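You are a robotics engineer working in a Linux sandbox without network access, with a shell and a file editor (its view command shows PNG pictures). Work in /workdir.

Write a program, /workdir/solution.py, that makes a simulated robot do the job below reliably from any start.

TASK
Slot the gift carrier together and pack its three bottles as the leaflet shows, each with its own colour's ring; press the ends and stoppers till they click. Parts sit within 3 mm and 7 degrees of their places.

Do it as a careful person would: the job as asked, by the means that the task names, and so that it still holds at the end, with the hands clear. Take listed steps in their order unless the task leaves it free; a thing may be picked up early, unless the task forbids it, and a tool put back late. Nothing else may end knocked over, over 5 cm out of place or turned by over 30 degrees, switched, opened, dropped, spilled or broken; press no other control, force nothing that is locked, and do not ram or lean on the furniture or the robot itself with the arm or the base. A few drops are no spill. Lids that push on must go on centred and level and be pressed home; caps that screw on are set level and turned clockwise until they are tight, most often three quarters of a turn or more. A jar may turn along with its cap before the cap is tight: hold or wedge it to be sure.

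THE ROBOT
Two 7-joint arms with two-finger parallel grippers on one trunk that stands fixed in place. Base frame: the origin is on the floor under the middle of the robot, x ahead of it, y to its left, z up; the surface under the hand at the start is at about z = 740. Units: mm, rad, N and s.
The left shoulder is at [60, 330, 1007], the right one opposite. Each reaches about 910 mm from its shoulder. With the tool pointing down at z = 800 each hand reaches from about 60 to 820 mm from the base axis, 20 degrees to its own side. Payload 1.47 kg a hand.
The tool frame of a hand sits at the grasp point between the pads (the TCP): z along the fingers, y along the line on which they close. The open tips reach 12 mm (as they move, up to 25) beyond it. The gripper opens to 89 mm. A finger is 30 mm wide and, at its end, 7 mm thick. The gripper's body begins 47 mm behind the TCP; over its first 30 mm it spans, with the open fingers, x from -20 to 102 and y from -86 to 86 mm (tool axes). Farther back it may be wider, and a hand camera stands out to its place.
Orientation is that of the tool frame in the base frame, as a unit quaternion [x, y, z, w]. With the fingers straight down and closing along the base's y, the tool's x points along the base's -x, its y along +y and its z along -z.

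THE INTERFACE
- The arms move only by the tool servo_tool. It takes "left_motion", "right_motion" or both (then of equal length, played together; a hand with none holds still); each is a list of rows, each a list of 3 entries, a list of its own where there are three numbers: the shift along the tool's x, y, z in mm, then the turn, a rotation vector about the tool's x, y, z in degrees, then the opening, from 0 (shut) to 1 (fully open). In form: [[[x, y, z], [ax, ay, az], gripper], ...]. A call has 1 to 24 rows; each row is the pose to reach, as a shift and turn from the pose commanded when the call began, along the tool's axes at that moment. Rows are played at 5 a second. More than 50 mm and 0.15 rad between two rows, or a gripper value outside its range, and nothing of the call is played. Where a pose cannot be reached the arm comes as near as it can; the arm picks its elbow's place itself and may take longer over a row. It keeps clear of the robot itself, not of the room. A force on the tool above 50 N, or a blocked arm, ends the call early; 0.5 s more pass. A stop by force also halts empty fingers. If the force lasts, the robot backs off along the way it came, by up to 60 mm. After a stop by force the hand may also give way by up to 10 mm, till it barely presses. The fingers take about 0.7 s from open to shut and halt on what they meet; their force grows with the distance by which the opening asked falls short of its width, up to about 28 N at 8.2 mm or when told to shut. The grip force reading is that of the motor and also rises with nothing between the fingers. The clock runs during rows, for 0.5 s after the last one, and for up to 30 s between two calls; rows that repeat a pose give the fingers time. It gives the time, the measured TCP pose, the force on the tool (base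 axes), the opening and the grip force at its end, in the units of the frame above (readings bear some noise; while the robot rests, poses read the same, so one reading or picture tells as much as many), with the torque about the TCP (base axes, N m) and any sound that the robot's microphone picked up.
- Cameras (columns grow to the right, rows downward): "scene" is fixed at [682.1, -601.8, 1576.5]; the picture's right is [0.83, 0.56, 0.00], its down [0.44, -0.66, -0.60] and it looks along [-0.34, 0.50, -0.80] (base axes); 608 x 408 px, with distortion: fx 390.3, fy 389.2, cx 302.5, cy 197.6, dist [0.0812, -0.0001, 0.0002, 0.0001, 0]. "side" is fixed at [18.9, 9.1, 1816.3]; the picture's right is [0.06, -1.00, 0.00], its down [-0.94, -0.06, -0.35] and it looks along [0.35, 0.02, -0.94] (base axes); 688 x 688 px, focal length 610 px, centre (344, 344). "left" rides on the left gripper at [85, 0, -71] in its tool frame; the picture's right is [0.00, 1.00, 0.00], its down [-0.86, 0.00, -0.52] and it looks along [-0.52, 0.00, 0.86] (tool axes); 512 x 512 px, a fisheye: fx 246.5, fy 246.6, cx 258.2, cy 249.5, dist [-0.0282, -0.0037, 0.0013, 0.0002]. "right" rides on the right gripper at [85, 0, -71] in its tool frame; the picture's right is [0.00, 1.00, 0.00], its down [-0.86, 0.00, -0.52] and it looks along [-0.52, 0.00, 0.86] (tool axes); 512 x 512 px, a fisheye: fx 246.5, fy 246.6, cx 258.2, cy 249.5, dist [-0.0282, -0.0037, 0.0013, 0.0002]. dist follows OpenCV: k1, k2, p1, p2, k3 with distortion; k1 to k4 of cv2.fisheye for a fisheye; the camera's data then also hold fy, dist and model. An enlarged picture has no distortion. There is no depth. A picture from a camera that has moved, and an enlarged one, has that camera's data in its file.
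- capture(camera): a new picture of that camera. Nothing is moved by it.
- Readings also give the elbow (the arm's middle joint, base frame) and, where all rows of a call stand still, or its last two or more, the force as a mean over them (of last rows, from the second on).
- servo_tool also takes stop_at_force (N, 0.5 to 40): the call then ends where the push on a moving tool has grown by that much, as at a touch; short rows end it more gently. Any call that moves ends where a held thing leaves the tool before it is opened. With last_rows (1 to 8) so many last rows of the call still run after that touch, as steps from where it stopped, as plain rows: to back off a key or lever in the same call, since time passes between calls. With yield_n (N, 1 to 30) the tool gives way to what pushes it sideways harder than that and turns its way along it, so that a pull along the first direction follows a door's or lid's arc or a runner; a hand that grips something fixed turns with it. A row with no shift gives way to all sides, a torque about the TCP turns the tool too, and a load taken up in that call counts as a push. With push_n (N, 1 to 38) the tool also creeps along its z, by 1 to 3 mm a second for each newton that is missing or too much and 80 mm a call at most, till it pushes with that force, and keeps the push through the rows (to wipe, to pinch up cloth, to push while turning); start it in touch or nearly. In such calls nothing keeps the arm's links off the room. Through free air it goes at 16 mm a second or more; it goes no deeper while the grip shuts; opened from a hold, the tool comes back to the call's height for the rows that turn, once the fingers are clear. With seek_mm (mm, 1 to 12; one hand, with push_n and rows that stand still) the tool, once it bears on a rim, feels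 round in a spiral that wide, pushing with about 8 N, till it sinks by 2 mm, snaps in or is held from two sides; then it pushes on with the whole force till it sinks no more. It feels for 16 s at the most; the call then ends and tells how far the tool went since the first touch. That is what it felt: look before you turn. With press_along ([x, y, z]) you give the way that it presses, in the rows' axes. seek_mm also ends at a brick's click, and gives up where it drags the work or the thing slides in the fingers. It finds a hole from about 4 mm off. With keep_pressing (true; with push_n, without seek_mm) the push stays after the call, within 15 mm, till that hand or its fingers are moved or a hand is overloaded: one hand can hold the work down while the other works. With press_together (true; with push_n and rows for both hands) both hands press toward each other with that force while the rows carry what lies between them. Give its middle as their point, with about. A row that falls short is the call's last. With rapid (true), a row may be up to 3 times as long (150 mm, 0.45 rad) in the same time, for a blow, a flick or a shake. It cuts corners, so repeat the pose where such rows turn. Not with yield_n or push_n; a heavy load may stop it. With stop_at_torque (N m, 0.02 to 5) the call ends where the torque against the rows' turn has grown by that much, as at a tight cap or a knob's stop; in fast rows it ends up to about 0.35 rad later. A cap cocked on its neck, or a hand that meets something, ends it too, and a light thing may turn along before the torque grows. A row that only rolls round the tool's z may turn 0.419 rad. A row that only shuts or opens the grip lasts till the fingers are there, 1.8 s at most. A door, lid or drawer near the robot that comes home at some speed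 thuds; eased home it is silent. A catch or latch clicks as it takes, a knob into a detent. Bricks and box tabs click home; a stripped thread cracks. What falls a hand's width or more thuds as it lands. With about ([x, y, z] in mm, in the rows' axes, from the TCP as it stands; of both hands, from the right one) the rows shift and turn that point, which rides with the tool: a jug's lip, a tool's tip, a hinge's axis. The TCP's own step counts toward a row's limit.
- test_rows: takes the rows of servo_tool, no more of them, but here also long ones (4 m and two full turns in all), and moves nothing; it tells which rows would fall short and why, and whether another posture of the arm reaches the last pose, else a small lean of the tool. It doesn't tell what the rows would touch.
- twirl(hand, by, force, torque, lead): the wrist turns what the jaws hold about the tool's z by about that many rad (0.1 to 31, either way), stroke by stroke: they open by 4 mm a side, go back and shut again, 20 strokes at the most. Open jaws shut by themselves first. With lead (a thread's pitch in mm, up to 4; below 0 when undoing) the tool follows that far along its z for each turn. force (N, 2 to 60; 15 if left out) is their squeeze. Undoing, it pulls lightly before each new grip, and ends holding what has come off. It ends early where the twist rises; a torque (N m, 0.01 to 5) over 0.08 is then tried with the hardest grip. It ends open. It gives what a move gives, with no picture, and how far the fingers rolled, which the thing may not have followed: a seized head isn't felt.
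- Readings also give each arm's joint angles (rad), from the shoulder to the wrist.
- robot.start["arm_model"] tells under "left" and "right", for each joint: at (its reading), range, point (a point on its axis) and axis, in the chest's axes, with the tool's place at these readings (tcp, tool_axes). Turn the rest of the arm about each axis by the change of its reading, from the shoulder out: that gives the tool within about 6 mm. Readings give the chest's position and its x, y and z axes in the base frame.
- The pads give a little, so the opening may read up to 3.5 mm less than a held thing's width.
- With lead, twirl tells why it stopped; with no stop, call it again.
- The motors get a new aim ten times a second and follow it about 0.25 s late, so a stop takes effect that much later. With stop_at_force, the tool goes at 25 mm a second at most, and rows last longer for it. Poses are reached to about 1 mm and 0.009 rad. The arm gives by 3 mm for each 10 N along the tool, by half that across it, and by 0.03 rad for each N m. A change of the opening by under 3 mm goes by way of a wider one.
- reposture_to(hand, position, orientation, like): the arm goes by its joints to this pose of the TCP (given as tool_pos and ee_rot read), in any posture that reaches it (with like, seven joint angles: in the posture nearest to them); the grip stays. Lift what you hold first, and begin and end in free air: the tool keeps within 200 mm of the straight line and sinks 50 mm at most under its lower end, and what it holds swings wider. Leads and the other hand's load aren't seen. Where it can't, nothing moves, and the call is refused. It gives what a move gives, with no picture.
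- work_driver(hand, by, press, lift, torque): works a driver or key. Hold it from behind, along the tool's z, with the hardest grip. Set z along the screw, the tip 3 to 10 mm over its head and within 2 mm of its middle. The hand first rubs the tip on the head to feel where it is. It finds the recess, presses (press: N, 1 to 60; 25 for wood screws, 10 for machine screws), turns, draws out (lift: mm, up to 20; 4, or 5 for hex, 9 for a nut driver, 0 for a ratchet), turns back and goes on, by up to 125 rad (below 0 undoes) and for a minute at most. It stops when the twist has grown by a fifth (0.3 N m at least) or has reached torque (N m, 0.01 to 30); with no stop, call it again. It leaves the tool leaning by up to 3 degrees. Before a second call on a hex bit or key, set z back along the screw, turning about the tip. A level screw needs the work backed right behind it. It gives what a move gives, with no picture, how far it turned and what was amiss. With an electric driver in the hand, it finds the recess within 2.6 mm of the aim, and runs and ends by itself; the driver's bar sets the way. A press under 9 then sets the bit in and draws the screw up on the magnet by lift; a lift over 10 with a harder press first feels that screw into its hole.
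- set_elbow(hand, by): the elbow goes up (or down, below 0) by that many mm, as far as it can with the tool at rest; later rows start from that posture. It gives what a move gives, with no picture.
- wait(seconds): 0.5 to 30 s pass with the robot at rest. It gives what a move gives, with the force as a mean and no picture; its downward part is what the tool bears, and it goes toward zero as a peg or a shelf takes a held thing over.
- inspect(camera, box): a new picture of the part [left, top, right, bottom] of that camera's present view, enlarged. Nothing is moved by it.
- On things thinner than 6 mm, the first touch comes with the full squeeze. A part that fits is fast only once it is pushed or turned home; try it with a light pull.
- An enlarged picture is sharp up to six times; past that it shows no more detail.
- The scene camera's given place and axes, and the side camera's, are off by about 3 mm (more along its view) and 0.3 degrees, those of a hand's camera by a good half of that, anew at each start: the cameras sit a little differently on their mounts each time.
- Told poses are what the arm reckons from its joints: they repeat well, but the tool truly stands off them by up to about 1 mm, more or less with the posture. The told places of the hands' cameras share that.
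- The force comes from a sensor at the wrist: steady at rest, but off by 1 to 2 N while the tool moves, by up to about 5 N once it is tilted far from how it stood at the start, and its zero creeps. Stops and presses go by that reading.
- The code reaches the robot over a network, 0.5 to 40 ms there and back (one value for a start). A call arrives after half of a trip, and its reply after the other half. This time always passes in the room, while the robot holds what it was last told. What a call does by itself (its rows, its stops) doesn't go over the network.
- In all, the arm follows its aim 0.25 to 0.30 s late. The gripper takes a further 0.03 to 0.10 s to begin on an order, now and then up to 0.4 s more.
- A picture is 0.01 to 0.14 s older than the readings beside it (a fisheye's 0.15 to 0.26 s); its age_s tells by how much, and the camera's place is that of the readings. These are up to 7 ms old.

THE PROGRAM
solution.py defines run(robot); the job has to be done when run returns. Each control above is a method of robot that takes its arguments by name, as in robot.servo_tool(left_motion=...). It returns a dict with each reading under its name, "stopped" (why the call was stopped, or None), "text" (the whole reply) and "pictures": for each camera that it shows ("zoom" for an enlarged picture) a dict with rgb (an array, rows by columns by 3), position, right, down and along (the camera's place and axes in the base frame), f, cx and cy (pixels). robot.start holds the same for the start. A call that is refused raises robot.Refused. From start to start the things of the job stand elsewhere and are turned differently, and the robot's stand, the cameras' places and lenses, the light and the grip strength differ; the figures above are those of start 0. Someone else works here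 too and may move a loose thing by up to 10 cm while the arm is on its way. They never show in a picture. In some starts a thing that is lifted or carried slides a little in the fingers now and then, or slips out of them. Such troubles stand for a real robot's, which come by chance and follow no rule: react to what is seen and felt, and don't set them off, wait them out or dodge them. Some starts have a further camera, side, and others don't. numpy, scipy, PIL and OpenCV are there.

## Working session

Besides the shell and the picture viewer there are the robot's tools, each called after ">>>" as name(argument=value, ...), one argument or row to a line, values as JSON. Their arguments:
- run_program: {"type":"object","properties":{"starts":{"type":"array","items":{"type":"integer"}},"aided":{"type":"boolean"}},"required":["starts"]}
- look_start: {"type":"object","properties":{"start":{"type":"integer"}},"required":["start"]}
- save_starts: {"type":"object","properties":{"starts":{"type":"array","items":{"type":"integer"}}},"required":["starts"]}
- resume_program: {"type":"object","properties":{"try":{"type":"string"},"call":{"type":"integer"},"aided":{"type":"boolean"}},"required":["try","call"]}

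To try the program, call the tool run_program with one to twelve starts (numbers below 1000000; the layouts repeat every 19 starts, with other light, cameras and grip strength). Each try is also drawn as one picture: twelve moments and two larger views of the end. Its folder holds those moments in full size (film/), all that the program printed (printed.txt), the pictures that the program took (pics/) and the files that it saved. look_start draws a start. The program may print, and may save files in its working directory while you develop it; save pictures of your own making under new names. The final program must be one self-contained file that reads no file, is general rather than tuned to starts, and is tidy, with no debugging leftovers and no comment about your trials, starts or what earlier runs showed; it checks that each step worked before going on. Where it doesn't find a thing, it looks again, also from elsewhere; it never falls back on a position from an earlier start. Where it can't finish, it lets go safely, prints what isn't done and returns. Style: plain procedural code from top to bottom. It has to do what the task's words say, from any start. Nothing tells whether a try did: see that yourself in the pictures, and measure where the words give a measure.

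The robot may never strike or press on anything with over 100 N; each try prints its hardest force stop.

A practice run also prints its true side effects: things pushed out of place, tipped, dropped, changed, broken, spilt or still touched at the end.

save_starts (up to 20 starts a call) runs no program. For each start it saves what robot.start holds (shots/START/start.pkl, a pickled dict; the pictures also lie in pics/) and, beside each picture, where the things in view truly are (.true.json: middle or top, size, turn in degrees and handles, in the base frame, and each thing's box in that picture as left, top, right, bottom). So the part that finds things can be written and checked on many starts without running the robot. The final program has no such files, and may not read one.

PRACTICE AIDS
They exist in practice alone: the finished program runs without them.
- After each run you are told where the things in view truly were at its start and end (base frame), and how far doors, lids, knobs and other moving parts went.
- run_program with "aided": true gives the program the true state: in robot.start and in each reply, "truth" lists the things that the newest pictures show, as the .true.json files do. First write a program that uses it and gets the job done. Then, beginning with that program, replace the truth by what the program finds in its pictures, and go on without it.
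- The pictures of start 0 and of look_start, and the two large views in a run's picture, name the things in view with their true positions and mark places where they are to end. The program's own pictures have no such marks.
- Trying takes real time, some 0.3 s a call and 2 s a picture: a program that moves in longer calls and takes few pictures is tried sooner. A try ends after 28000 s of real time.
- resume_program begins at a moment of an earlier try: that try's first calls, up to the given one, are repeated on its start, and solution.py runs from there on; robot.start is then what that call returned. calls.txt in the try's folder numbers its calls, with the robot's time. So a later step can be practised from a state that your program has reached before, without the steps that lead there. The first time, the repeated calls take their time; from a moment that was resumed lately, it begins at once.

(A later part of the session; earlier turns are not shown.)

View /workdir/v/a.png

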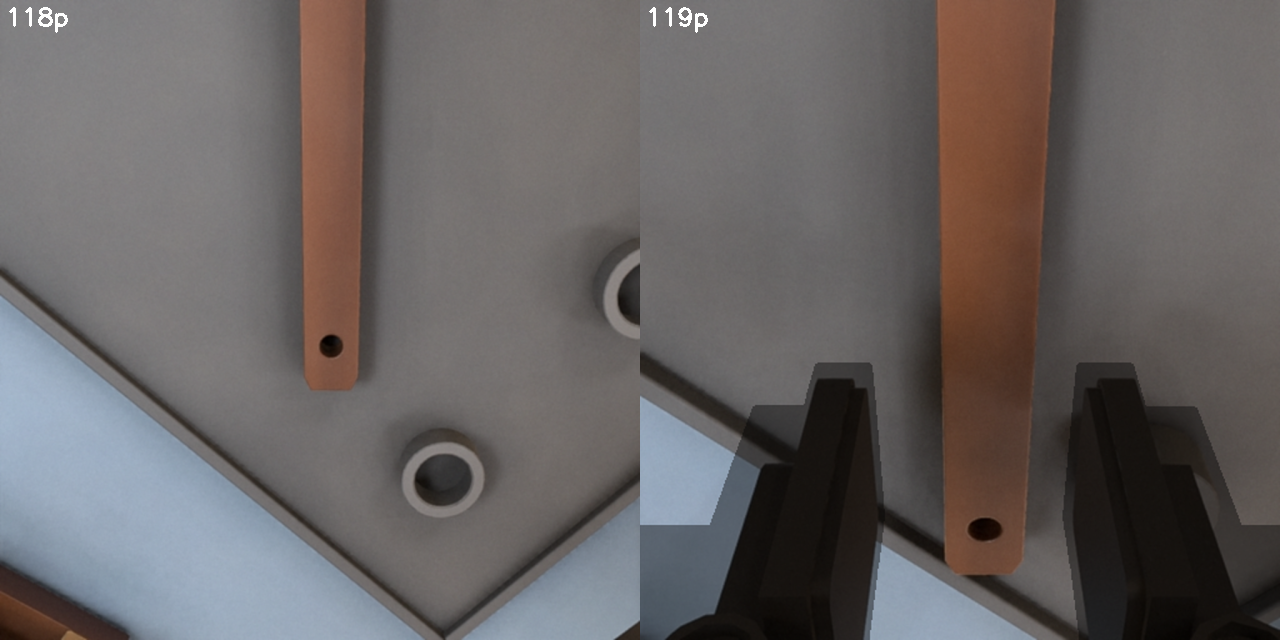

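```bash
cd /workdir && wc -l src/*.py && cat mk.sh && cat src/a_shapes.py src/d_plan.py
```

```text
   328 src/a_shapes.py
   311 src/b_vision.py
   187 src/c_find.py
   378 src/d_plan.py
   254 src/e_move.py
   369 src/f_work.py
   258 src/g_job.py
  2085 total
#!/bin/bash
# mk.sh [final | extra files]
cd /workdir
if [ "$1" = final ]; then cat src/*.py | grep -v '#dev$' > solution.py
else cat src/*.py dev/hooks.py "$@" > solution.py; fi
python3 -m py_compile solution.py && wc -l solution.py
"""Slots the gift carrier together and packs it in the leaflet's order.

Poses are 4 x 4 matrices in the base frame; lengths are in mm, angles in degrees.
A thing is a dict with its kind, colour, pose and state. Its frame lies at the middle
of its underside, with x along its length and z up.
"""
from functools import lru_cache
from itertools import product

import cv2
import numpy as np
from numpy.linalg import inv as inverse
from scipy import fft
from scipy.ndimage import gaussian_filter
from scipy.spatial.transform import Rotation

TABLE = 740.0
TRAY_FLOOR = 746.0
UP = np.array([0.0, 0.0, 1.0])
HANDS = ("left", "right")
SHOULDER = {"left": np.array([60.0, 330.0, 1007.0]), "right": np.array([60.0, -330.0, 1007.0])}
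OUTWARD = {"left": 1.0, "right": -1.0}
BOTTLE_ORDER = ("red", "yellow", "blue")


# ---------------------------------------------------------------- poses

def shift(x=0.0, y=0.0, z=0.0):
    pose = np.eye(4)
    pose[:3, 3] = x, y, z
    return pose


def turn(x=0.0, y=0.0, z=0.0):
    pose = np.eye(4)
    pose[:3, :3] = Rotation.from_rotvec(np.radians([x, y, z])).as_matrix()
    return pose


def twist(six):
    return shift(*six[:3]) @ turn(*six[3:])


def untwist(pose):
    return np.r_[pose[:3, 3], Rotation.from_matrix(pose[:3, :3]).as_rotvec(degrees=True)]


def carry(pose, points):
    return np.asarray(points, float) @ pose[:3, :3].T + pose[:3, 3]


def standing(x, y, z, yaw=0.0):
    return shift(x, y, z) @ turn(z=yaw)


def yaw_of(pose):
    return np.degrees(np.arctan2(pose[1, 0], pose[0, 0]))


def wrap(angle, period=360.0):
    return (angle + period / 2) % period - period / 2


def unit(vectors):
    return vectors / (np.linalg.norm(vectors, axis=-1, keepdims=True) + 1e-12)


def spaced(low, high, gap):
    return np.linspace(low, high, int(np.ceil(abs(high - low) / gap)) + 1)


# ---------------------------------------------------------------- shapes
# An edge sample is a row: point, tangent, the normals of its two faces, and 1 where the
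# surface has the thing's own colour. A solid is a row: middle, half sizes, 1 if round.

def box(x0, x1, y0, y1, z0, z1):
    return [(x0 + x1) / 2, (y0 + y1) / 2, (z0 + z1) / 2, abs(x1 - x0) / 2, abs(y1 - y0) / 2, abs(z1 - z0) / 2, 0]


def post(radius, z0, z1, x=0.0, y=0.0):
    return [x, y, (z0 + z1) / 2, radius, radius, (z1 - z0) / 2, 1]


def line_edge(start, stop, first, second, gap):
    start, stop = np.array(start, float), np.array(stop, float)
    count = max(1, round(np.linalg.norm(stop - start) / gap))
    return [np.r_[start + (stop - start) * (i + 0.5) / count, unit(stop - start), first, second, 1]
            for i in range(count)]


def prism_edges(outlines, low, high, gap):
    """Edges of outlines in the xy plane drawn out along z; holes run clockwise."""
    rows = []
    for outline in outlines:
        corners = np.array(outline, float)
        runs = unit(np.roll(corners, -1, 0) - corners)
        normals = np.c_[runs[:, 1], -runs[:, 0], np.zeros(len(runs))]
        for i, corner in enumerate(corners):
            following = corners[(i + 1) % len(corners)]
            rows += line_edge([*corner, high], [*following, high], UP, normals[i], gap)
            rows += line_edge([*corner, low], [*following, low], -UP, normals[i], gap)
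            if normals[i] @ normals[i - 1] < 0.8:
                rows += line_edge([*corner, low], [*corner, high], normals[i], normals[i - 1], gap)
    return np.array(rows)


def mirrored(half):
    return half + [(-x, y) for x, y in half[::-1]]


def oblong(x, y, half_x, half_y):
    return [(x + half_x, y - half_y), (x + half_x, y + half_y), (x - half_x, y + half_y), (x - half_x, y - half_y)]


def round_hole(x, radius):
    return [(x + radius * np.cos(a), -radius * np.sin(a)) for a in np.arange(12) * np.pi / 6]


def plate(outlines, thickness, blocks):
    """An upright plate: outlines and blocks (x0, x1, z0, z1) are given in its xz plane."""
    edges = prism_edges(outlines, -thickness / 2, thickness / 2, 3.0)
    edges[:, :12] = (edges[:, :12].reshape(-1, 3) @ turn(x=90)[:3, :3].T).reshape(-1, 12)
    solids = [box(x0, x1, -thickness / 2, thickness / 2, z0, z1) for x0, x1, z0, z1 in blocks]
    return {"edges": edges, "solids": np.array(solids), "barrels": [], "patches": edges[:, :3] * [1, 0.4, 1]}


def slab(outlines, height, solids, gap=3.0):
    edges = prism_edges(outlines, 0.0, height, gap)
    return {"edges": edges, "solids": np.array(solids), "barrels": [],
            "patches": edges[edges[:, 2] == height, :3] * [0.97, 0.6, 1]}


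def lathe(profile, solids, gap):
    """A round thing; the profile lists radius, height, and 1 where the next stretch has the own colour."""
    rows, barrels, patches = [], [], []
    runs = unit(np.diff(np.array(profile, float)[:, :2], axis=0))
    for i in range(1, len(profile) - 1):
        radius, height, own = profile[i]
        count = max(16, round(2 * np.pi * radius / gap))
        for angle in np.arange(count) * 2 * np.pi / count:
            out = np.array([np.cos(angle), np.sin(angle), 0.0])
            normals = [run[1] * out - run[0] * UP for run in runs[i - 1:i + 1]]
            rows.append(np.r_[radius * out + height * UP, np.cross(UP, out), normals[0], normals[1],
                              own * profile[i - 1][2]])
            if own:
                patches.append((radius + profile[i + 1][0]) / 2 * out + (height + profile[i + 1][1]) / 2 * UP)
        if profile[i + 1][0] == radius and profile[i + 1][1] > height:
            barrels += [(radius, z, own) for z in spaced(height, profile[i + 1][1], gap)[1:-1]]
    return {"edges": np.array(rows), "solids": np.array(solids), "barrels": barrels, "patches": np.array(patches)}


def tray(fittings):
    walls = [box(-148, 148, -129, 129, 0, 6), box(143, 148, -129, 129, 0, 47), box(-148, -143, -129, 129, 0, 12),
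             box(-148, 148, 124, 129, 0, 12), box(-148, 148, -129, -124, 0, 12)]
    return slab([oblong(0, 0, 148, 129)], 10.0, walls + fittings, 6.0)


def finger_reach(width):
    return np.sqrt(55.0 ** 2 - (width / 2 - 9) ** 2) - 30


def hand_solids(width):
    """The gripper and its camera as boxes in the tool frame."""
    tip, pad, knuckle = finger_reach(width), width / 2, 52.5 + 0.4 * width
    solids = [box(-23, 29, -52, 52, -47, -80), box(-29, 29, -52, 52, -80, -110), box(-35, 35, -52, 52, -110, -145),
              box(-56, -30, -17, 17, -82, -120), box(72, 105, -24, 24, -66, -110), box(30, 100, -16, 16, -105, -135)]
    for side in (1, -1):
        solids += [box(-15.5, 15.5, side * pad, side * (pad + 7), tip - 10, tip),
                   box(-15.5, 15.5, side * pad, side * (pad + 14), tip - 39, tip - 10)]
        for part in (0.2, 0.5, 0.8):
            outer = pad + 14 + (knuckle - pad - 14) * (part + 0.2)
            low = tip - 31 + (-9 - tip) * (part - 0.15) / 0.65
            solids.append(box(-18, 18, side * pad, side * outer, -70, low))
    return np.array(solids)


SHAPES = {
    "floor": slab([oblong(0, 0, 112, 46), oblong(94.5, 0, 5, 22.5)[::-1], oblong(-94.5, 0, 5, 22.5)[::-1]], 16.0,
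                  [box(-112, 112, -46, 46, 0, 16)]),
    "end": plate([mirrored([(22, 0), (22, 11), (46, 11), (46, 64.5), (42, 68.5), (36.5, 68.5), (34.5, 64.5),
                            (34.5, 43.5), (27.5, 43.5), (27.5, 64.5), (25.5, 68.5), (22, 68.5), (22, 205),
                            (13, 214)]), oblong(0, 193, 8.5, 6.7)[::-1]], 9.0,
                 [(-22, 22, 0, 186.3), (-46, 46, 11, 43.5), (34.5, 46, 11, 67), (-46, -34.5, 11, 67),
                  (-27.5, 27.5, 11, 67), (8.5, 22, 186, 207), (-22, -8.5, 186, 207), (-15, 15, 199.7, 214)]),
    "side": plate([mirrored([(87.5, 0), (89.5, 4), (89.5, 25), (99.5, 25), (99.5, 4), (101.5, 0), (112, 0),
                             (112, 46), (108, 50), (36.85, 50), (34.85, 46), (34.85, 30), (27.65, 30),
                             (27.65, 46), (25.65, 50)])], 6.0,
                  [(-89.5, 89.5, 0, 30), (99.5, 112, 0, 47), (-112, -99.5, 0, 47), (34.85, 109, 25, 50),
                   (-109, -34.85, 25, 50), (-27.65, 27.65, 25, 50)]),
    "divider": plate([mirrored([(25.5, 0), (27.5, 4), (27.5, 20), (34.5, 20), (34.5, 4), (36.5, 0), (44, 0),
                                (44, 48), (40, 52)])], 6.0,
                     [(-27.5, 27.5, 0, 20), (34.5, 44, 0, 20), (-44, -34.5, 0, 20), (-44, 44, 20, 49),
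                      (-41, 41, 20, 52)]),
    "bar": slab([mirrored([(116, -8), (120, -6), (120, 6), (116, 8)]), round_hole(106.6, 3.5),
                 round_hole(-106.6, 3.5)], 12.0, [box(-119, 119, -8, 8, 0, 12)]),
    "bottle": lathe([(0, 0, 0), (27, 2, 0), (27, 13, 1), (27, 65, 0), (27, 71, 1), (27, 94, 0), (12.5, 112, 0),
                     (13, 122, 1), (13, 136, 0), (13, 149.5, 0), (0, 150, 0)],
                    [post(27, 0, 96), post(19, 96, 105), post(13, 96, 150)], 3.0),
    "ring": lathe([(15, 0, 0), (23, 0, 0), (23, 12, 0), (21.2, 12, 1), (16.8, 12, 0), (15, 12, 0), (15, 0, 0)],
                  [post(23, 0, 12)], 2.0),
    "stopper": lathe([(0, 0, 0), (8.8, 2, 0), (8.8, 12, 1), (14, 12, 1), (14, 23.5, 1), (11.8, 26, 1), (0, 26, 1)],
                     [post(8.8, 0, 12), post(14, 12, 24.5)], 1.5),
    "peg": lathe([(0, 0, 0), (3, 1, 0), (3, 18, 1), (6.5, 18, 1), (6.5, 32.5, 1), (5, 34, 1), (0, 34, 1)],
                 [post(3, 0, 18), post(6.5, 18, 33)], 1.2),
    "parts tray": tray([post(7.5, 6, 18, x, -102) for x in (55, 105)]
                       + [box(-36, -8, y - 5, y + 5, 6, 26) for y in (-71, 71)]
                       + [box(x - 8, x + 8, -60, 60, 6, 18) for x in (-76, -121)]
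                       + [box(49, 109, y - 9, y + 9, 6, 16) for y in (100, 52, 4, -42)]),
    "bottle tray": tray([post(13, 6, 16, -95, y) for y in (-80, 0, 80)]),
    "leaflet": slab([oblong(148.5, 0, 148.5, 210)], 2.0, [box(0, 297, -210, 210, -1, 2)], 10.0),
    "hand": {"solids": np.vstack([hand_solids(54.0), box(-15.5, 15.5, -27, 27, -47, 25), post(48, -330, -145)])},
}
LEAFLET_LEAN = turn(y=-59)
# How each kind lies when it has fallen over: always with its y axis up.
LIES = {kind: shift(z=rest) @ turn(x=90) @ shift(z=-middle)
        for kind, rest, middle in (("end", 4.5, 107), ("side", 3, 25), ("divider", 3, 26), ("bar", 8, 6),
                                   ("bottle", 27, 53), ("stopper", 14, 19), ("peg", 6.5, 26))}


def surface_points(solids, gap):
    points = []
    for solid in solids:
        grid = np.stack(np.meshgrid(*[spaced(-half, half, gap) for half in solid[3:6]]), -1).reshape(-1, 3)
        grid = grid[(np.abs(grid) > solid[3:6] - 1e-6).any(1)]
        if solid[6]:
            grid[:, :2] = unit(grid[:, :2]) * np.abs(grid[:, :2]).max(1, keepdims=True)
        points.append(grid + solid[:3])
    return np.concatenate(points)


def new_thing(kind, colour, pose):
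    return {"kind": kind, "colour": colour, "pose": pose, "state": "loose", "seat": np.eye(4)}


def fallen(thing):
    return thing["pose"][2, 2] < 0.8


def up_of(thing):
    return thing["pose"][:3, 1 if fallen(thing) else 2]


def name_of(thing):
    return f"{thing['colour']} {thing['kind']}" if thing["kind"] in ("bottle", "ring") else thing["kind"]


def middle_of(thing):
    solids = SHAPES[thing["kind"]]["solids"]
    low, high = (solids[:, :3] - solids[:, 3:6]).min(0), (solids[:, :3] + solids[:, 3:6]).max(0)
    return carry(thing["pose"], (low + high) / 2), np.linalg.norm(high - low) / 2


# ---------------------------------------------------------------- cameras

def project(view, points):
    x, y, z = ((points - view["pose"][:3, 3]) @ view["pose"][:3, :3]).T
    k = view["dist"]
    if view["model"] == "fisheye":
        radius = np.hypot(x, y) + 1e-9
        angle = np.arctan2(radius, z)
        scale = angle * np.polyval([k[3], k[2], k[1], k[0], 1], angle ** 2) / radius
        scale = np.where(angle < 1.0, scale, 1e3)
    else:
        depth = np.maximum(z, 1e-3)
        square = np.minimum((x * x + y * y) / depth ** 2, 2.0)
        scale = (1 + k[0] * square + k[1] * square ** 2) / depth
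    return np.c_[x * scale, y * scale] * view["focal"] + view["centre"]


def in_picture(view, pixels, border=3):
    rows, columns = view["rgb"].shape[:2]
    return ((pixels >= border) & (pixels <= [columns - 1 - border, rows - 1 - border])).all(-1)


def hidden_by(solids, pose, eye, points, grow):
    """Which of the points the solids hide from the eye."""
    back = inverse(pose)
    starts = carry(back, points)
    rays = carry(back, eye) - starts
    rays[np.abs(rays) < 1e-6] = 1e-6
    offsets = starts[:, None] - solids[:, :3]
    halves = np.maximum(solids[:, 3:6] + grow, 0.1)
    near, far = (-halves - offsets) / rays[:, None], (halves - offsets) / rays[:, None]
    enter, leave = np.minimum(near, far).max(2), np.maximum(near, far).min(2)
    if solids[:, 6].any():
        flat = (rays[:, :2] ** 2).sum(1)[:, None]
        closest = -(offsets[..., :2] * rays[:, None, :2]).sum(2) / flat
        square = closest ** 2 - ((offsets[..., :2] ** 2).sum(2) - halves[:, 0] ** 2) / flat
        span = np.where(solids[:, 6] > 0, np.sign(square) * np.sqrt(np.abs(square)), np.inf)
        enter, leave = np.maximum(enter, closest - span), np.minimum(leave, closest + span)
    return ((enter < leave) & (leave > 0) & (enter < 1)).any(1)


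def clear_at(view, pixels):
    spots = np.clip(np.round(pixels).astype(int), 0, np.array(view["clear"].shape[::-1]) - 1)
    return in_picture(view, pixels) & view["clear"][spots[..., 1], spots[..., 0]]


def rows_in_sight(rows, thing, view, others):
    """Those rows whose first three columns are a point of the thing that the view shows."""
    rows, eye = rows[clear_at(view, project(view, rows[:, :3]))], view["pose"][:3, 3]
    middle, size = middle_of(thing)
    for other in [other for other in others if other is not thing] + [thing] * (thing["kind"] != "ring"):
        centre, radius = middle_of(other)
        along = np.clip((centre - middle) @ (eye - middle) / ((eye - middle) @ (eye - middle)), 0, 1)
        if len(rows) and np.linalg.norm(middle + along * (eye - middle) - centre) < size + radius:
            grow = -0.8 if other is thing else 0.6
            rows = rows[~hidden_by(SHAPES[other["kind"]]["solids"], other["pose"], eye, rows[:, :3], grow)]
    return rows


def edge_samples(thing, view, others):
    """The thing's edges that the view shows: points, tangents, and where its outline has it inside."""
    shape, pose, eye = SHAPES[thing["kind"]], thing["pose"], view["pose"][:3, 3]
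    edges, local_eye = shape["edges"], carry(inverse(pose), view["pose"][:3, 3])
    sight = unit(local_eye - edges[:, :3])
< truncated lines 332-455 >
...HOULDER[hand])[:2]), pose[2, 3],
                          wrap(yaw_of(pose) - bearing), untwist(turn(z=-yaw_of(pose)) @ pose @ FINGERS_DOWN)[3:]])
    if roll is not None:
        ends[0][3] = roll + wrap(ends[0][3] - roll)
    change = ends[1] - ends[0]
    best = np.inf, None
    for pull, lateness in product((0, 70, -70, 150, -150, 250), (1, 3, 1 / 3)):
        length = np.linalg.norm((goal - start)[:2, 3]) * 1.2 + 3 * abs(pull) + 4 * np.abs(change[3:]).max()
        poses = []
        for part in np.linspace(0, 1, int(length / 16) + 2):
            bearing, radius, height = ends[0][:3] + part * change[:3]
            turned = 1 - (1 - part) ** (1 / lateness) if lateness < 1 else part ** lateness
            radius -= pull * min(1.0, 4 * part, 4 * (1 - part))
            heading, *lean = ends[0][3:] + turned * change[3:]
            poses.append(standing(*SHOULDER[hand][:2], height, bearing) @ standing(radius, 0, 0, heading)
                         @ turn(*lean) @ FINGERS_DOWN)
        needs = np.array([max(pose[2, 3], height_needed(maps, hand, pose, points)) for pose in poses])
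        needs = np.maximum(needs, np.maximum(np.r_[needs[1:], 0], np.r_[0, needs[:-1]]))
        needs = np.minimum(np.maximum.accumulate(needs), np.maximum.accumulate(needs[::-1])[::-1])
        lowest = max(pose[2, 3] - carry(pose, points)[:, 2].min() for pose in (start, goal))
        for cruise in (CRUISE + lowest, CRUISE + lowest - 70, 0):
            raised = [at_height(pose, max(height, cruise)) for pose, height in zip(poses, needs)]
            spare = min(arm_joints(hand, pose)[2] for pose in raised)
            if spare > 20:
                break
        cost = 60 / spare + needs.max() / 200 + abs(pull) / 150 + 0.3 * (lateness != 1)
        if spare > least and cost < best[0]:
            best = cost, raised
        if spare > 40 and needs.max() < 1200:
            break
    return best[1]


# ---------------------------------------------------------------- grips and places
# A hold says how a thing sits in the fingers. A plan is a hold with a hand and its ways to pick and to put.

# For each kind: its width, the height of the fingertips on it, and the places along it.
GRIPS = {"end": (9.0, 174.0, [0]), "side": (6.0, 24.0, [-23, -3]), "divider": (6.0, 24.0, [0]),
         "bottle": (26.0, 131.0, [0]), "ring": (46.0, 2.0, [0]), "stopper": (27.5, 13.5, [0]),
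         "peg": (13.0, 23.0, [0]), "bar": (16.0, 2.0, [0, -45, 45, -90, 90])}
# For each kind as it lies fallen: its width, the hand's heading, the fingertips' heights and their places.
FALLEN_GRIPS = {"end": (44.0, 90, [1.5, 3.5], [(0, -13), (0, 10), (0, -30)]),
                "side": (50.0, 0, [1.3, 2.8], [(60, 0), (-60, 0)]),
                "divider": (52.0, 0, [1.3, 2.8], [(36, 0), (-36, 0)]),
                "bar": (12.0, 0, [6.0, 9.0], [(0, 0), (50, 0), (-50, 0), (100, 0), (-100, 0)]),
                "bottle": (54.0, 90, [13.0], [(0, 0), (0, 20)]),
                "stopper": (17.6, 90, [6.0], [(0, 25.5)]), "peg": (6.0, 90, [2.0], [(0, 27)])}
TILTS = {0: 0.0, 14: 2.0, 27: 4.0, 38: 7.0, -14: 3.0, -27: 6.0}
BAR_TRAVEL = 236.0


def grip_pose(kind, along, tilt):
    """The tool in the thing's frame. A leaning finger's low corner stays near the same height."""
    width, tips, _ = GRIPS[kind]
    corner = np.sign(tilt) * min(10.0, abs(tilt) / 2) * (kind in ("ring", "stopper", "peg", "bar"))
    tips += (15.5 - abs(corner)) * np.sin(np.radians(abs(tilt))) * (corner != 0) * 0.8
    return tool_over((along, 0, tips), 0, tilt) @ shift(corner, 0, -finger_reach(width))


def holds_for(kind, lying=False, alongs=None):
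    if lying:
        (width, heading, heights, spots), turns = FALLEN_GRIPS[kind], [0]
        grips = [(inverse(LIES[kind]) @ tool_over((*spot, height), heading + flip) @ shift(z=-finger_reach(width)),
                  2 * (height - heights[0]) + np.hypot(*spot) / 50)
                 for height, spot, flip in product(heights, spots, (0, 180))]
    else:
        width, turns = GRIPS[kind][0], range(0, 360, 15 if kind in ROUND else 180)
        grips = [(grip_pose(kind, along, tilt), TILTS[tilt] + abs(along) / 100)
                 for tilt, along in product(TILTS, alongs or GRIPS[kind][2])]
    return [{"kind": kind, "width": width, "grip": grip, "turns": turns, "cost": cost} for grip, cost in grips]


def loaded_points(hold):
    return np.concatenate([hand_points(hold["width"])[::3], carry(inverse(hold["grip"]), LOADS[hold["kind"]])])


def rise_cost(maps, hand, tool, points):
    spare = arm_joints(hand, at_height(tool, max(tool[2, 3] + 40, height_needed(maps, hand, tool, points))))[2]
    return 15 / spare if spare > 8 else np.inf


def cheapest(options):
    return min(options, key=lambda option: option[0], default=(np.inf, None))


def best_pick(maps, hand, thing, hold):
    width, options = hold["width"], []
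    load = hand_points(width) if thing["state"] == "shown" else loaded_points(hold)
    for angle in hold["turns"]:
        tool = thing["pose"] @ turn(z=angle) @ hold["grip"]
        for gap, extra in ((16.0, 0.0), (8.0, 1.5)):
            cost = station_cost(maps, hand, tool, hand_points(width + gap, width)) + extra
            if cost < np.inf:
                options.append((cost + rise_cost(maps, hand, tool, load), {"turn": angle, "opening": width + gap}))
    return cheapest(options)


def best_place(maps, hand, hold, place):
    """A place holds the thing's pose there, the gate's offset from that, and heights to let go at."""
    grip, fingers, load, options = hold["grip"], hand_points(hold["width"] + 7), loaded_points(hold), []
    for angle in hold["turns"]:
        seat = place["pose"] @ turn(z=angle)
        gate = shift(*(place["pose"][:3, :3] @ place["gate"])) @ seat
        if place.get("threaded"):
            stages = [seat @ shift(np.sign(grip[0, 3]) * back) for back in np.linspace(0, BAR_TRAVEL, 7)]
            gate = stages[-1] @ shift(np.sign(grip[0, 3]) * 15)
            cost = max(station_cost(maps, hand, stage @ grip, fingers[fingers[:, 2] < -15]) for stage in stages)
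            options.append((cost + rise_cost(maps, hand, gate @ grip, load), {"seat": seat, "gate": gate, "drop": 0}))
        for drop in place["drops"]:
            cost = station_cost(maps, hand, shift(z=drop) @ seat @ grip, fingers) + (drop - place["drops"][0]) / 10
            if cost < np.inf:
                cost += rise_cost(maps, hand, gate @ grip, load) + place.get("shun", np.zeros(3)) @ (seat @ grip)[:3, 0]
                options.append((cost, {"seat": seat, "gate": gate, "drop": drop}))
    return cheapest(options)


def plan_move(cell, thing, place, helper=None):
    """The least awkward way to take the thing to the place, or None. A helper is a hand that holds it up."""
    if fallen(thing) and not fallen(place):
        return None if place.get("threaded") else plan_handover(cell, thing, place)
    maps, options = room_maps(cell, [thing]), []
    pick_maps = room_maps(dict(cell, things=cell["things"] + [helper]), [thing]) if helper else maps
    place_maps = room_maps(cell, [thing] + place["beside"]) if place.get("beside") else maps
    hands = [hand for hand in HANDS if not helper or hand != helper["hand"]]
    for hold, hand in product(holds_for(thing["kind"], fallen(thing), place.get("alongs")), hands):
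        if any(option["cost"] < hold["cost"] + 3.5 for option in options):
            continue
        cost, take = best_pick(pick_maps, hand, thing, hold)
        if cost < np.inf:
            more, put = best_place(place_maps, hand, hold, place)
            if more < np.inf:
                options.append(dict(hold, **take, **put, cost=hold["cost"] + cost + more, hand=hand))
    for plan in sorted(options, key=lambda option: option["cost"])[:8]:
        start = shift(z=30) @ thing["pose"] @ turn(z=plan["turn"]) @ plan["grip"]
        if route(maps, plan["hand"], start, plan["gate"] @ plan["grip"], loaded_points(plan), least=11):
            return plan
    return None


def showing_poses(maps, hand, hold):
    """Where a hand may be ready with a fallen thing, fingers down, and then show it upright to the other hand."""
    facing, load, options = turn(z=90 - 90 * OUTWARD[hand]), loaded_points(hold), []
    for x, y in product((390, 470), (0, 70, -70)):
        ready, shown = facing @ turn(x=90) @ hold["grip"], facing @ hold["grip"]
        ready[:3, 3], shown[:3, 3] = (x, y + 250 * OUTWARD[hand], CRUISE), (x, y, CRUISE)
        swing = [ready @ twist(part * untwist(inverse(ready) @ shown)) for part in np.linspace(0, 1, 7)]
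        height = max(CRUISE + 30, max(height_needed(maps, hand, pose, load) for pose in swing) + 10)
        ready, shown = at_height(ready, height), at_height(shown, height)
        options.append((station_cost(maps, hand, ready, load) + height / 60 + abs(y) / 100, ready, shown))
    return [poses for cost, *poses in sorted(options, key=lambda option: option[0])[:3] if cost < np.inf]


def plan_handover(cell, thing, place):
    """A plan for the hand that takes over a fallen thing, with the plan for its helper in it; or None."""
    maps, options = room_maps(cell, [thing]), []
    for hand, hold in product(HANDS, holds_for(thing["kind"], True)):
        cost, take = best_pick(maps, hand, thing, hold)
        if cost < np.inf:
            options.append(dict(hold, **take, cost=hold["cost"] + cost, hand=hand))
    for first in sorted(options, key=lambda option: option["cost"]):
        for ready, shown in showing_poses(maps, first["hand"], first):
            upright = dict(thing, pose=shown @ inverse(first["grip"]), state="shown")
            world = dict(cell, things=[upright if other is thing else other for other in cell["things"]])
            plan = plan_move(world, upright, place, dict(new_thing("hand", None, shown), hand=first["hand"]))
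            if plan:
                return dict(plan, cost=plan["cost"] + first["cost"], helper=dict(first, ready=ready, shown=shown))
    return None


def can_take(cell, thing):
    maps = room_maps(cell, [thing])
    return any(best_pick(maps, hand, thing, hold)[0] < np.inf
               for hold, hand in product(holds_for(thing["kind"], fallen(thing)), HANDS))


def can_place(cell, kind, place):
    maps = room_maps(cell, place.get("beside", []))
    hands = HANDS[:1] if kind in ("end", "divider") else HANDS
    return any(best_place(maps, hand, hold, place)[0] < np.inf
               for hold, hand in product(holds_for(kind, False, place.get("alongs")), hands))


def room_on_ground(cell, maps, kind, pose):
    """The room round such a thing if it lay there; below zero where it could not."""
    points = carry(pose, LOADS[kind])
    ground = points[:, 2].min()
    points = points[points[:, 2] < ground + 30] * [1, 1, 0] + (ground + 2.5) * UP
    near, _, right, _ = cell["table"]
    if points[:, 0].min() < near + 8 or points[:, 1].min() < right + 8 or maps[0][map_cells(points)].min() < ground - 3:
        return -GRID
    return clearance(maps, points)


def distance_to_carrier(floor, points):
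    return np.linalg.norm(np.maximum(np.abs(carry(inverse(floor["pose"]), points)[:, :2]) - [112, 46], 0), axis=1).min()


def free_spots(cell, thing, floors):
    """Poses in which to set the thing down as it is (the bar flat), away from the carrier, the handiest first."""
    kind, maps, spots = thing["kind"], room_maps(cell, [thing]), []
    near, _, right, left = cell["table"]
    lie = LIES[kind] if fallen(thing) and kind != "bar" else np.eye(4)
    apart = 130 if kind == "bottle" else 75
    corners = [max(near + 40, 280), right + 40, 0], [720, left - 130, 360]
    for x, y, yaw in np.random.default_rng(0).uniform(*corners, (5000, 3)):
        pose = standing(x, y, ground_under(cell["things"], (x, y, 0)), yaw) @ lie
        room = room_on_ground(cell, maps, kind, pose)
        if room >= 16 and all(distance_to_carrier(floor, carry(pose, LOADS[kind])) > apart for floor in floors):
            spots.append((np.hypot(x - 480, 0.6 * y) + 12 * (24 - room), pose))
    chosen = []
    for _, pose in sorted(spots, key=lambda spot: spot[0]):
        if len(chosen) < 30 and all(np.linalg.norm((pose - other)[:2, 3]) > 35 for other in chosen):
            chosen.append(pose)
    return chosen


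def carrier_steps():
    """Kind, colour and pose on the floor of each part, in the leaflet's order."""
    cells = dict(zip(BOTTLE_ORDER, (62.4, 0.0, -62.4)))
    outer_first = sorted(cells, key=lambda colour: -abs(cells[colour]))
    return ([("end", "light", standing(x, 0, 5, 90)) for x in (94.5, -94.5)]
            + [("side", "light", standing(0, y, 23.5)) for y in (31, -31)]
            + [("divider", "dark", standing(x, 0, 33.5, 90)) for x in (31.25, -31.25)]
            + [("bottle", colour, standing(cells[colour], 0, 16)) for colour in outer_first]
            + [("ring", colour, standing(cells[colour], 0, 124)) for colour in cells]
            + [("stopper", "dark", standing(x, 0, 154)) for x in cells.values()]
            + [("bar", "dark", standing(0, 0, 192))]
            + [("peg", "green", standing(x, 0, 186)) for x in (106.6, -106.6)])


def place_on_carrier(things, kind, seat):
    floor = of_kind(things, "floor")[0]["pose"]
    inward = inverse(seat)[:3, :3] @ [-np.sign(seat[0, 3]), 0, 0]
    place = {"pose": floor @ seat, "gate": np.array([0.0, 0.0, 35.0]), "drops": [0.0]}
    if kind == "side":
        place["gate"] = np.array([0.0, 16 * np.sign(seat[1, 3]), 76.0])
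    if kind == "divider":
        place.update(gate=31 * inward + 62 * UP, beside=[end for end in of_kind(things, "end") if end["state"] == "set"])
    if kind == "bottle":
        place["gate"] = 30 * inward + 95 * UP
    if kind == "ring":
        place.update(gate=8 * inward + 65 * UP, drops=[5.0, 12.0, 20.0])
    if kind == "bar":
        place.update(threaded=True, alongs=[-117, 117], drops=[])
    if kind == "peg":
        place.update(gate=45 * UP - 8 * inward, drops=[9.0, 11.5], shun=floor[:3, :3] @ inward)
    return place


def plan_step(cell, kind, colour, seat):
    """The best plan for a step, and the loose thing that it takes."""
    place = place_on_carrier(cell["things"], kind, seat)
    loose = [thing for thing in of_kind(cell["things"], kind, colour) if thing["state"] == "loose"]
    plans = [(plan_move(cell, thing, place), thing) for thing in loose]
    return min(plans, key=lambda option: option[0]["cost"] if option[0] else np.inf, default=(None, None))


def rehearse(cell):
    """Goes through the rest of the job in thought. Yields each step that has no plan: its world, thing and place."""
    world = dict(cell, things=[dict(thing, real=thing) for thing in cell["things"]])
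    for kind, colour, seat in cell["steps"]:
        plan, thing = plan_step(world, kind, colour, seat)
        place = place_on_carrier(world["things"], kind, seat)
        if thing and not plan:
            yield world, thing, place
        if thing:
            thing.update(pose=place["pose"], state="set")
```

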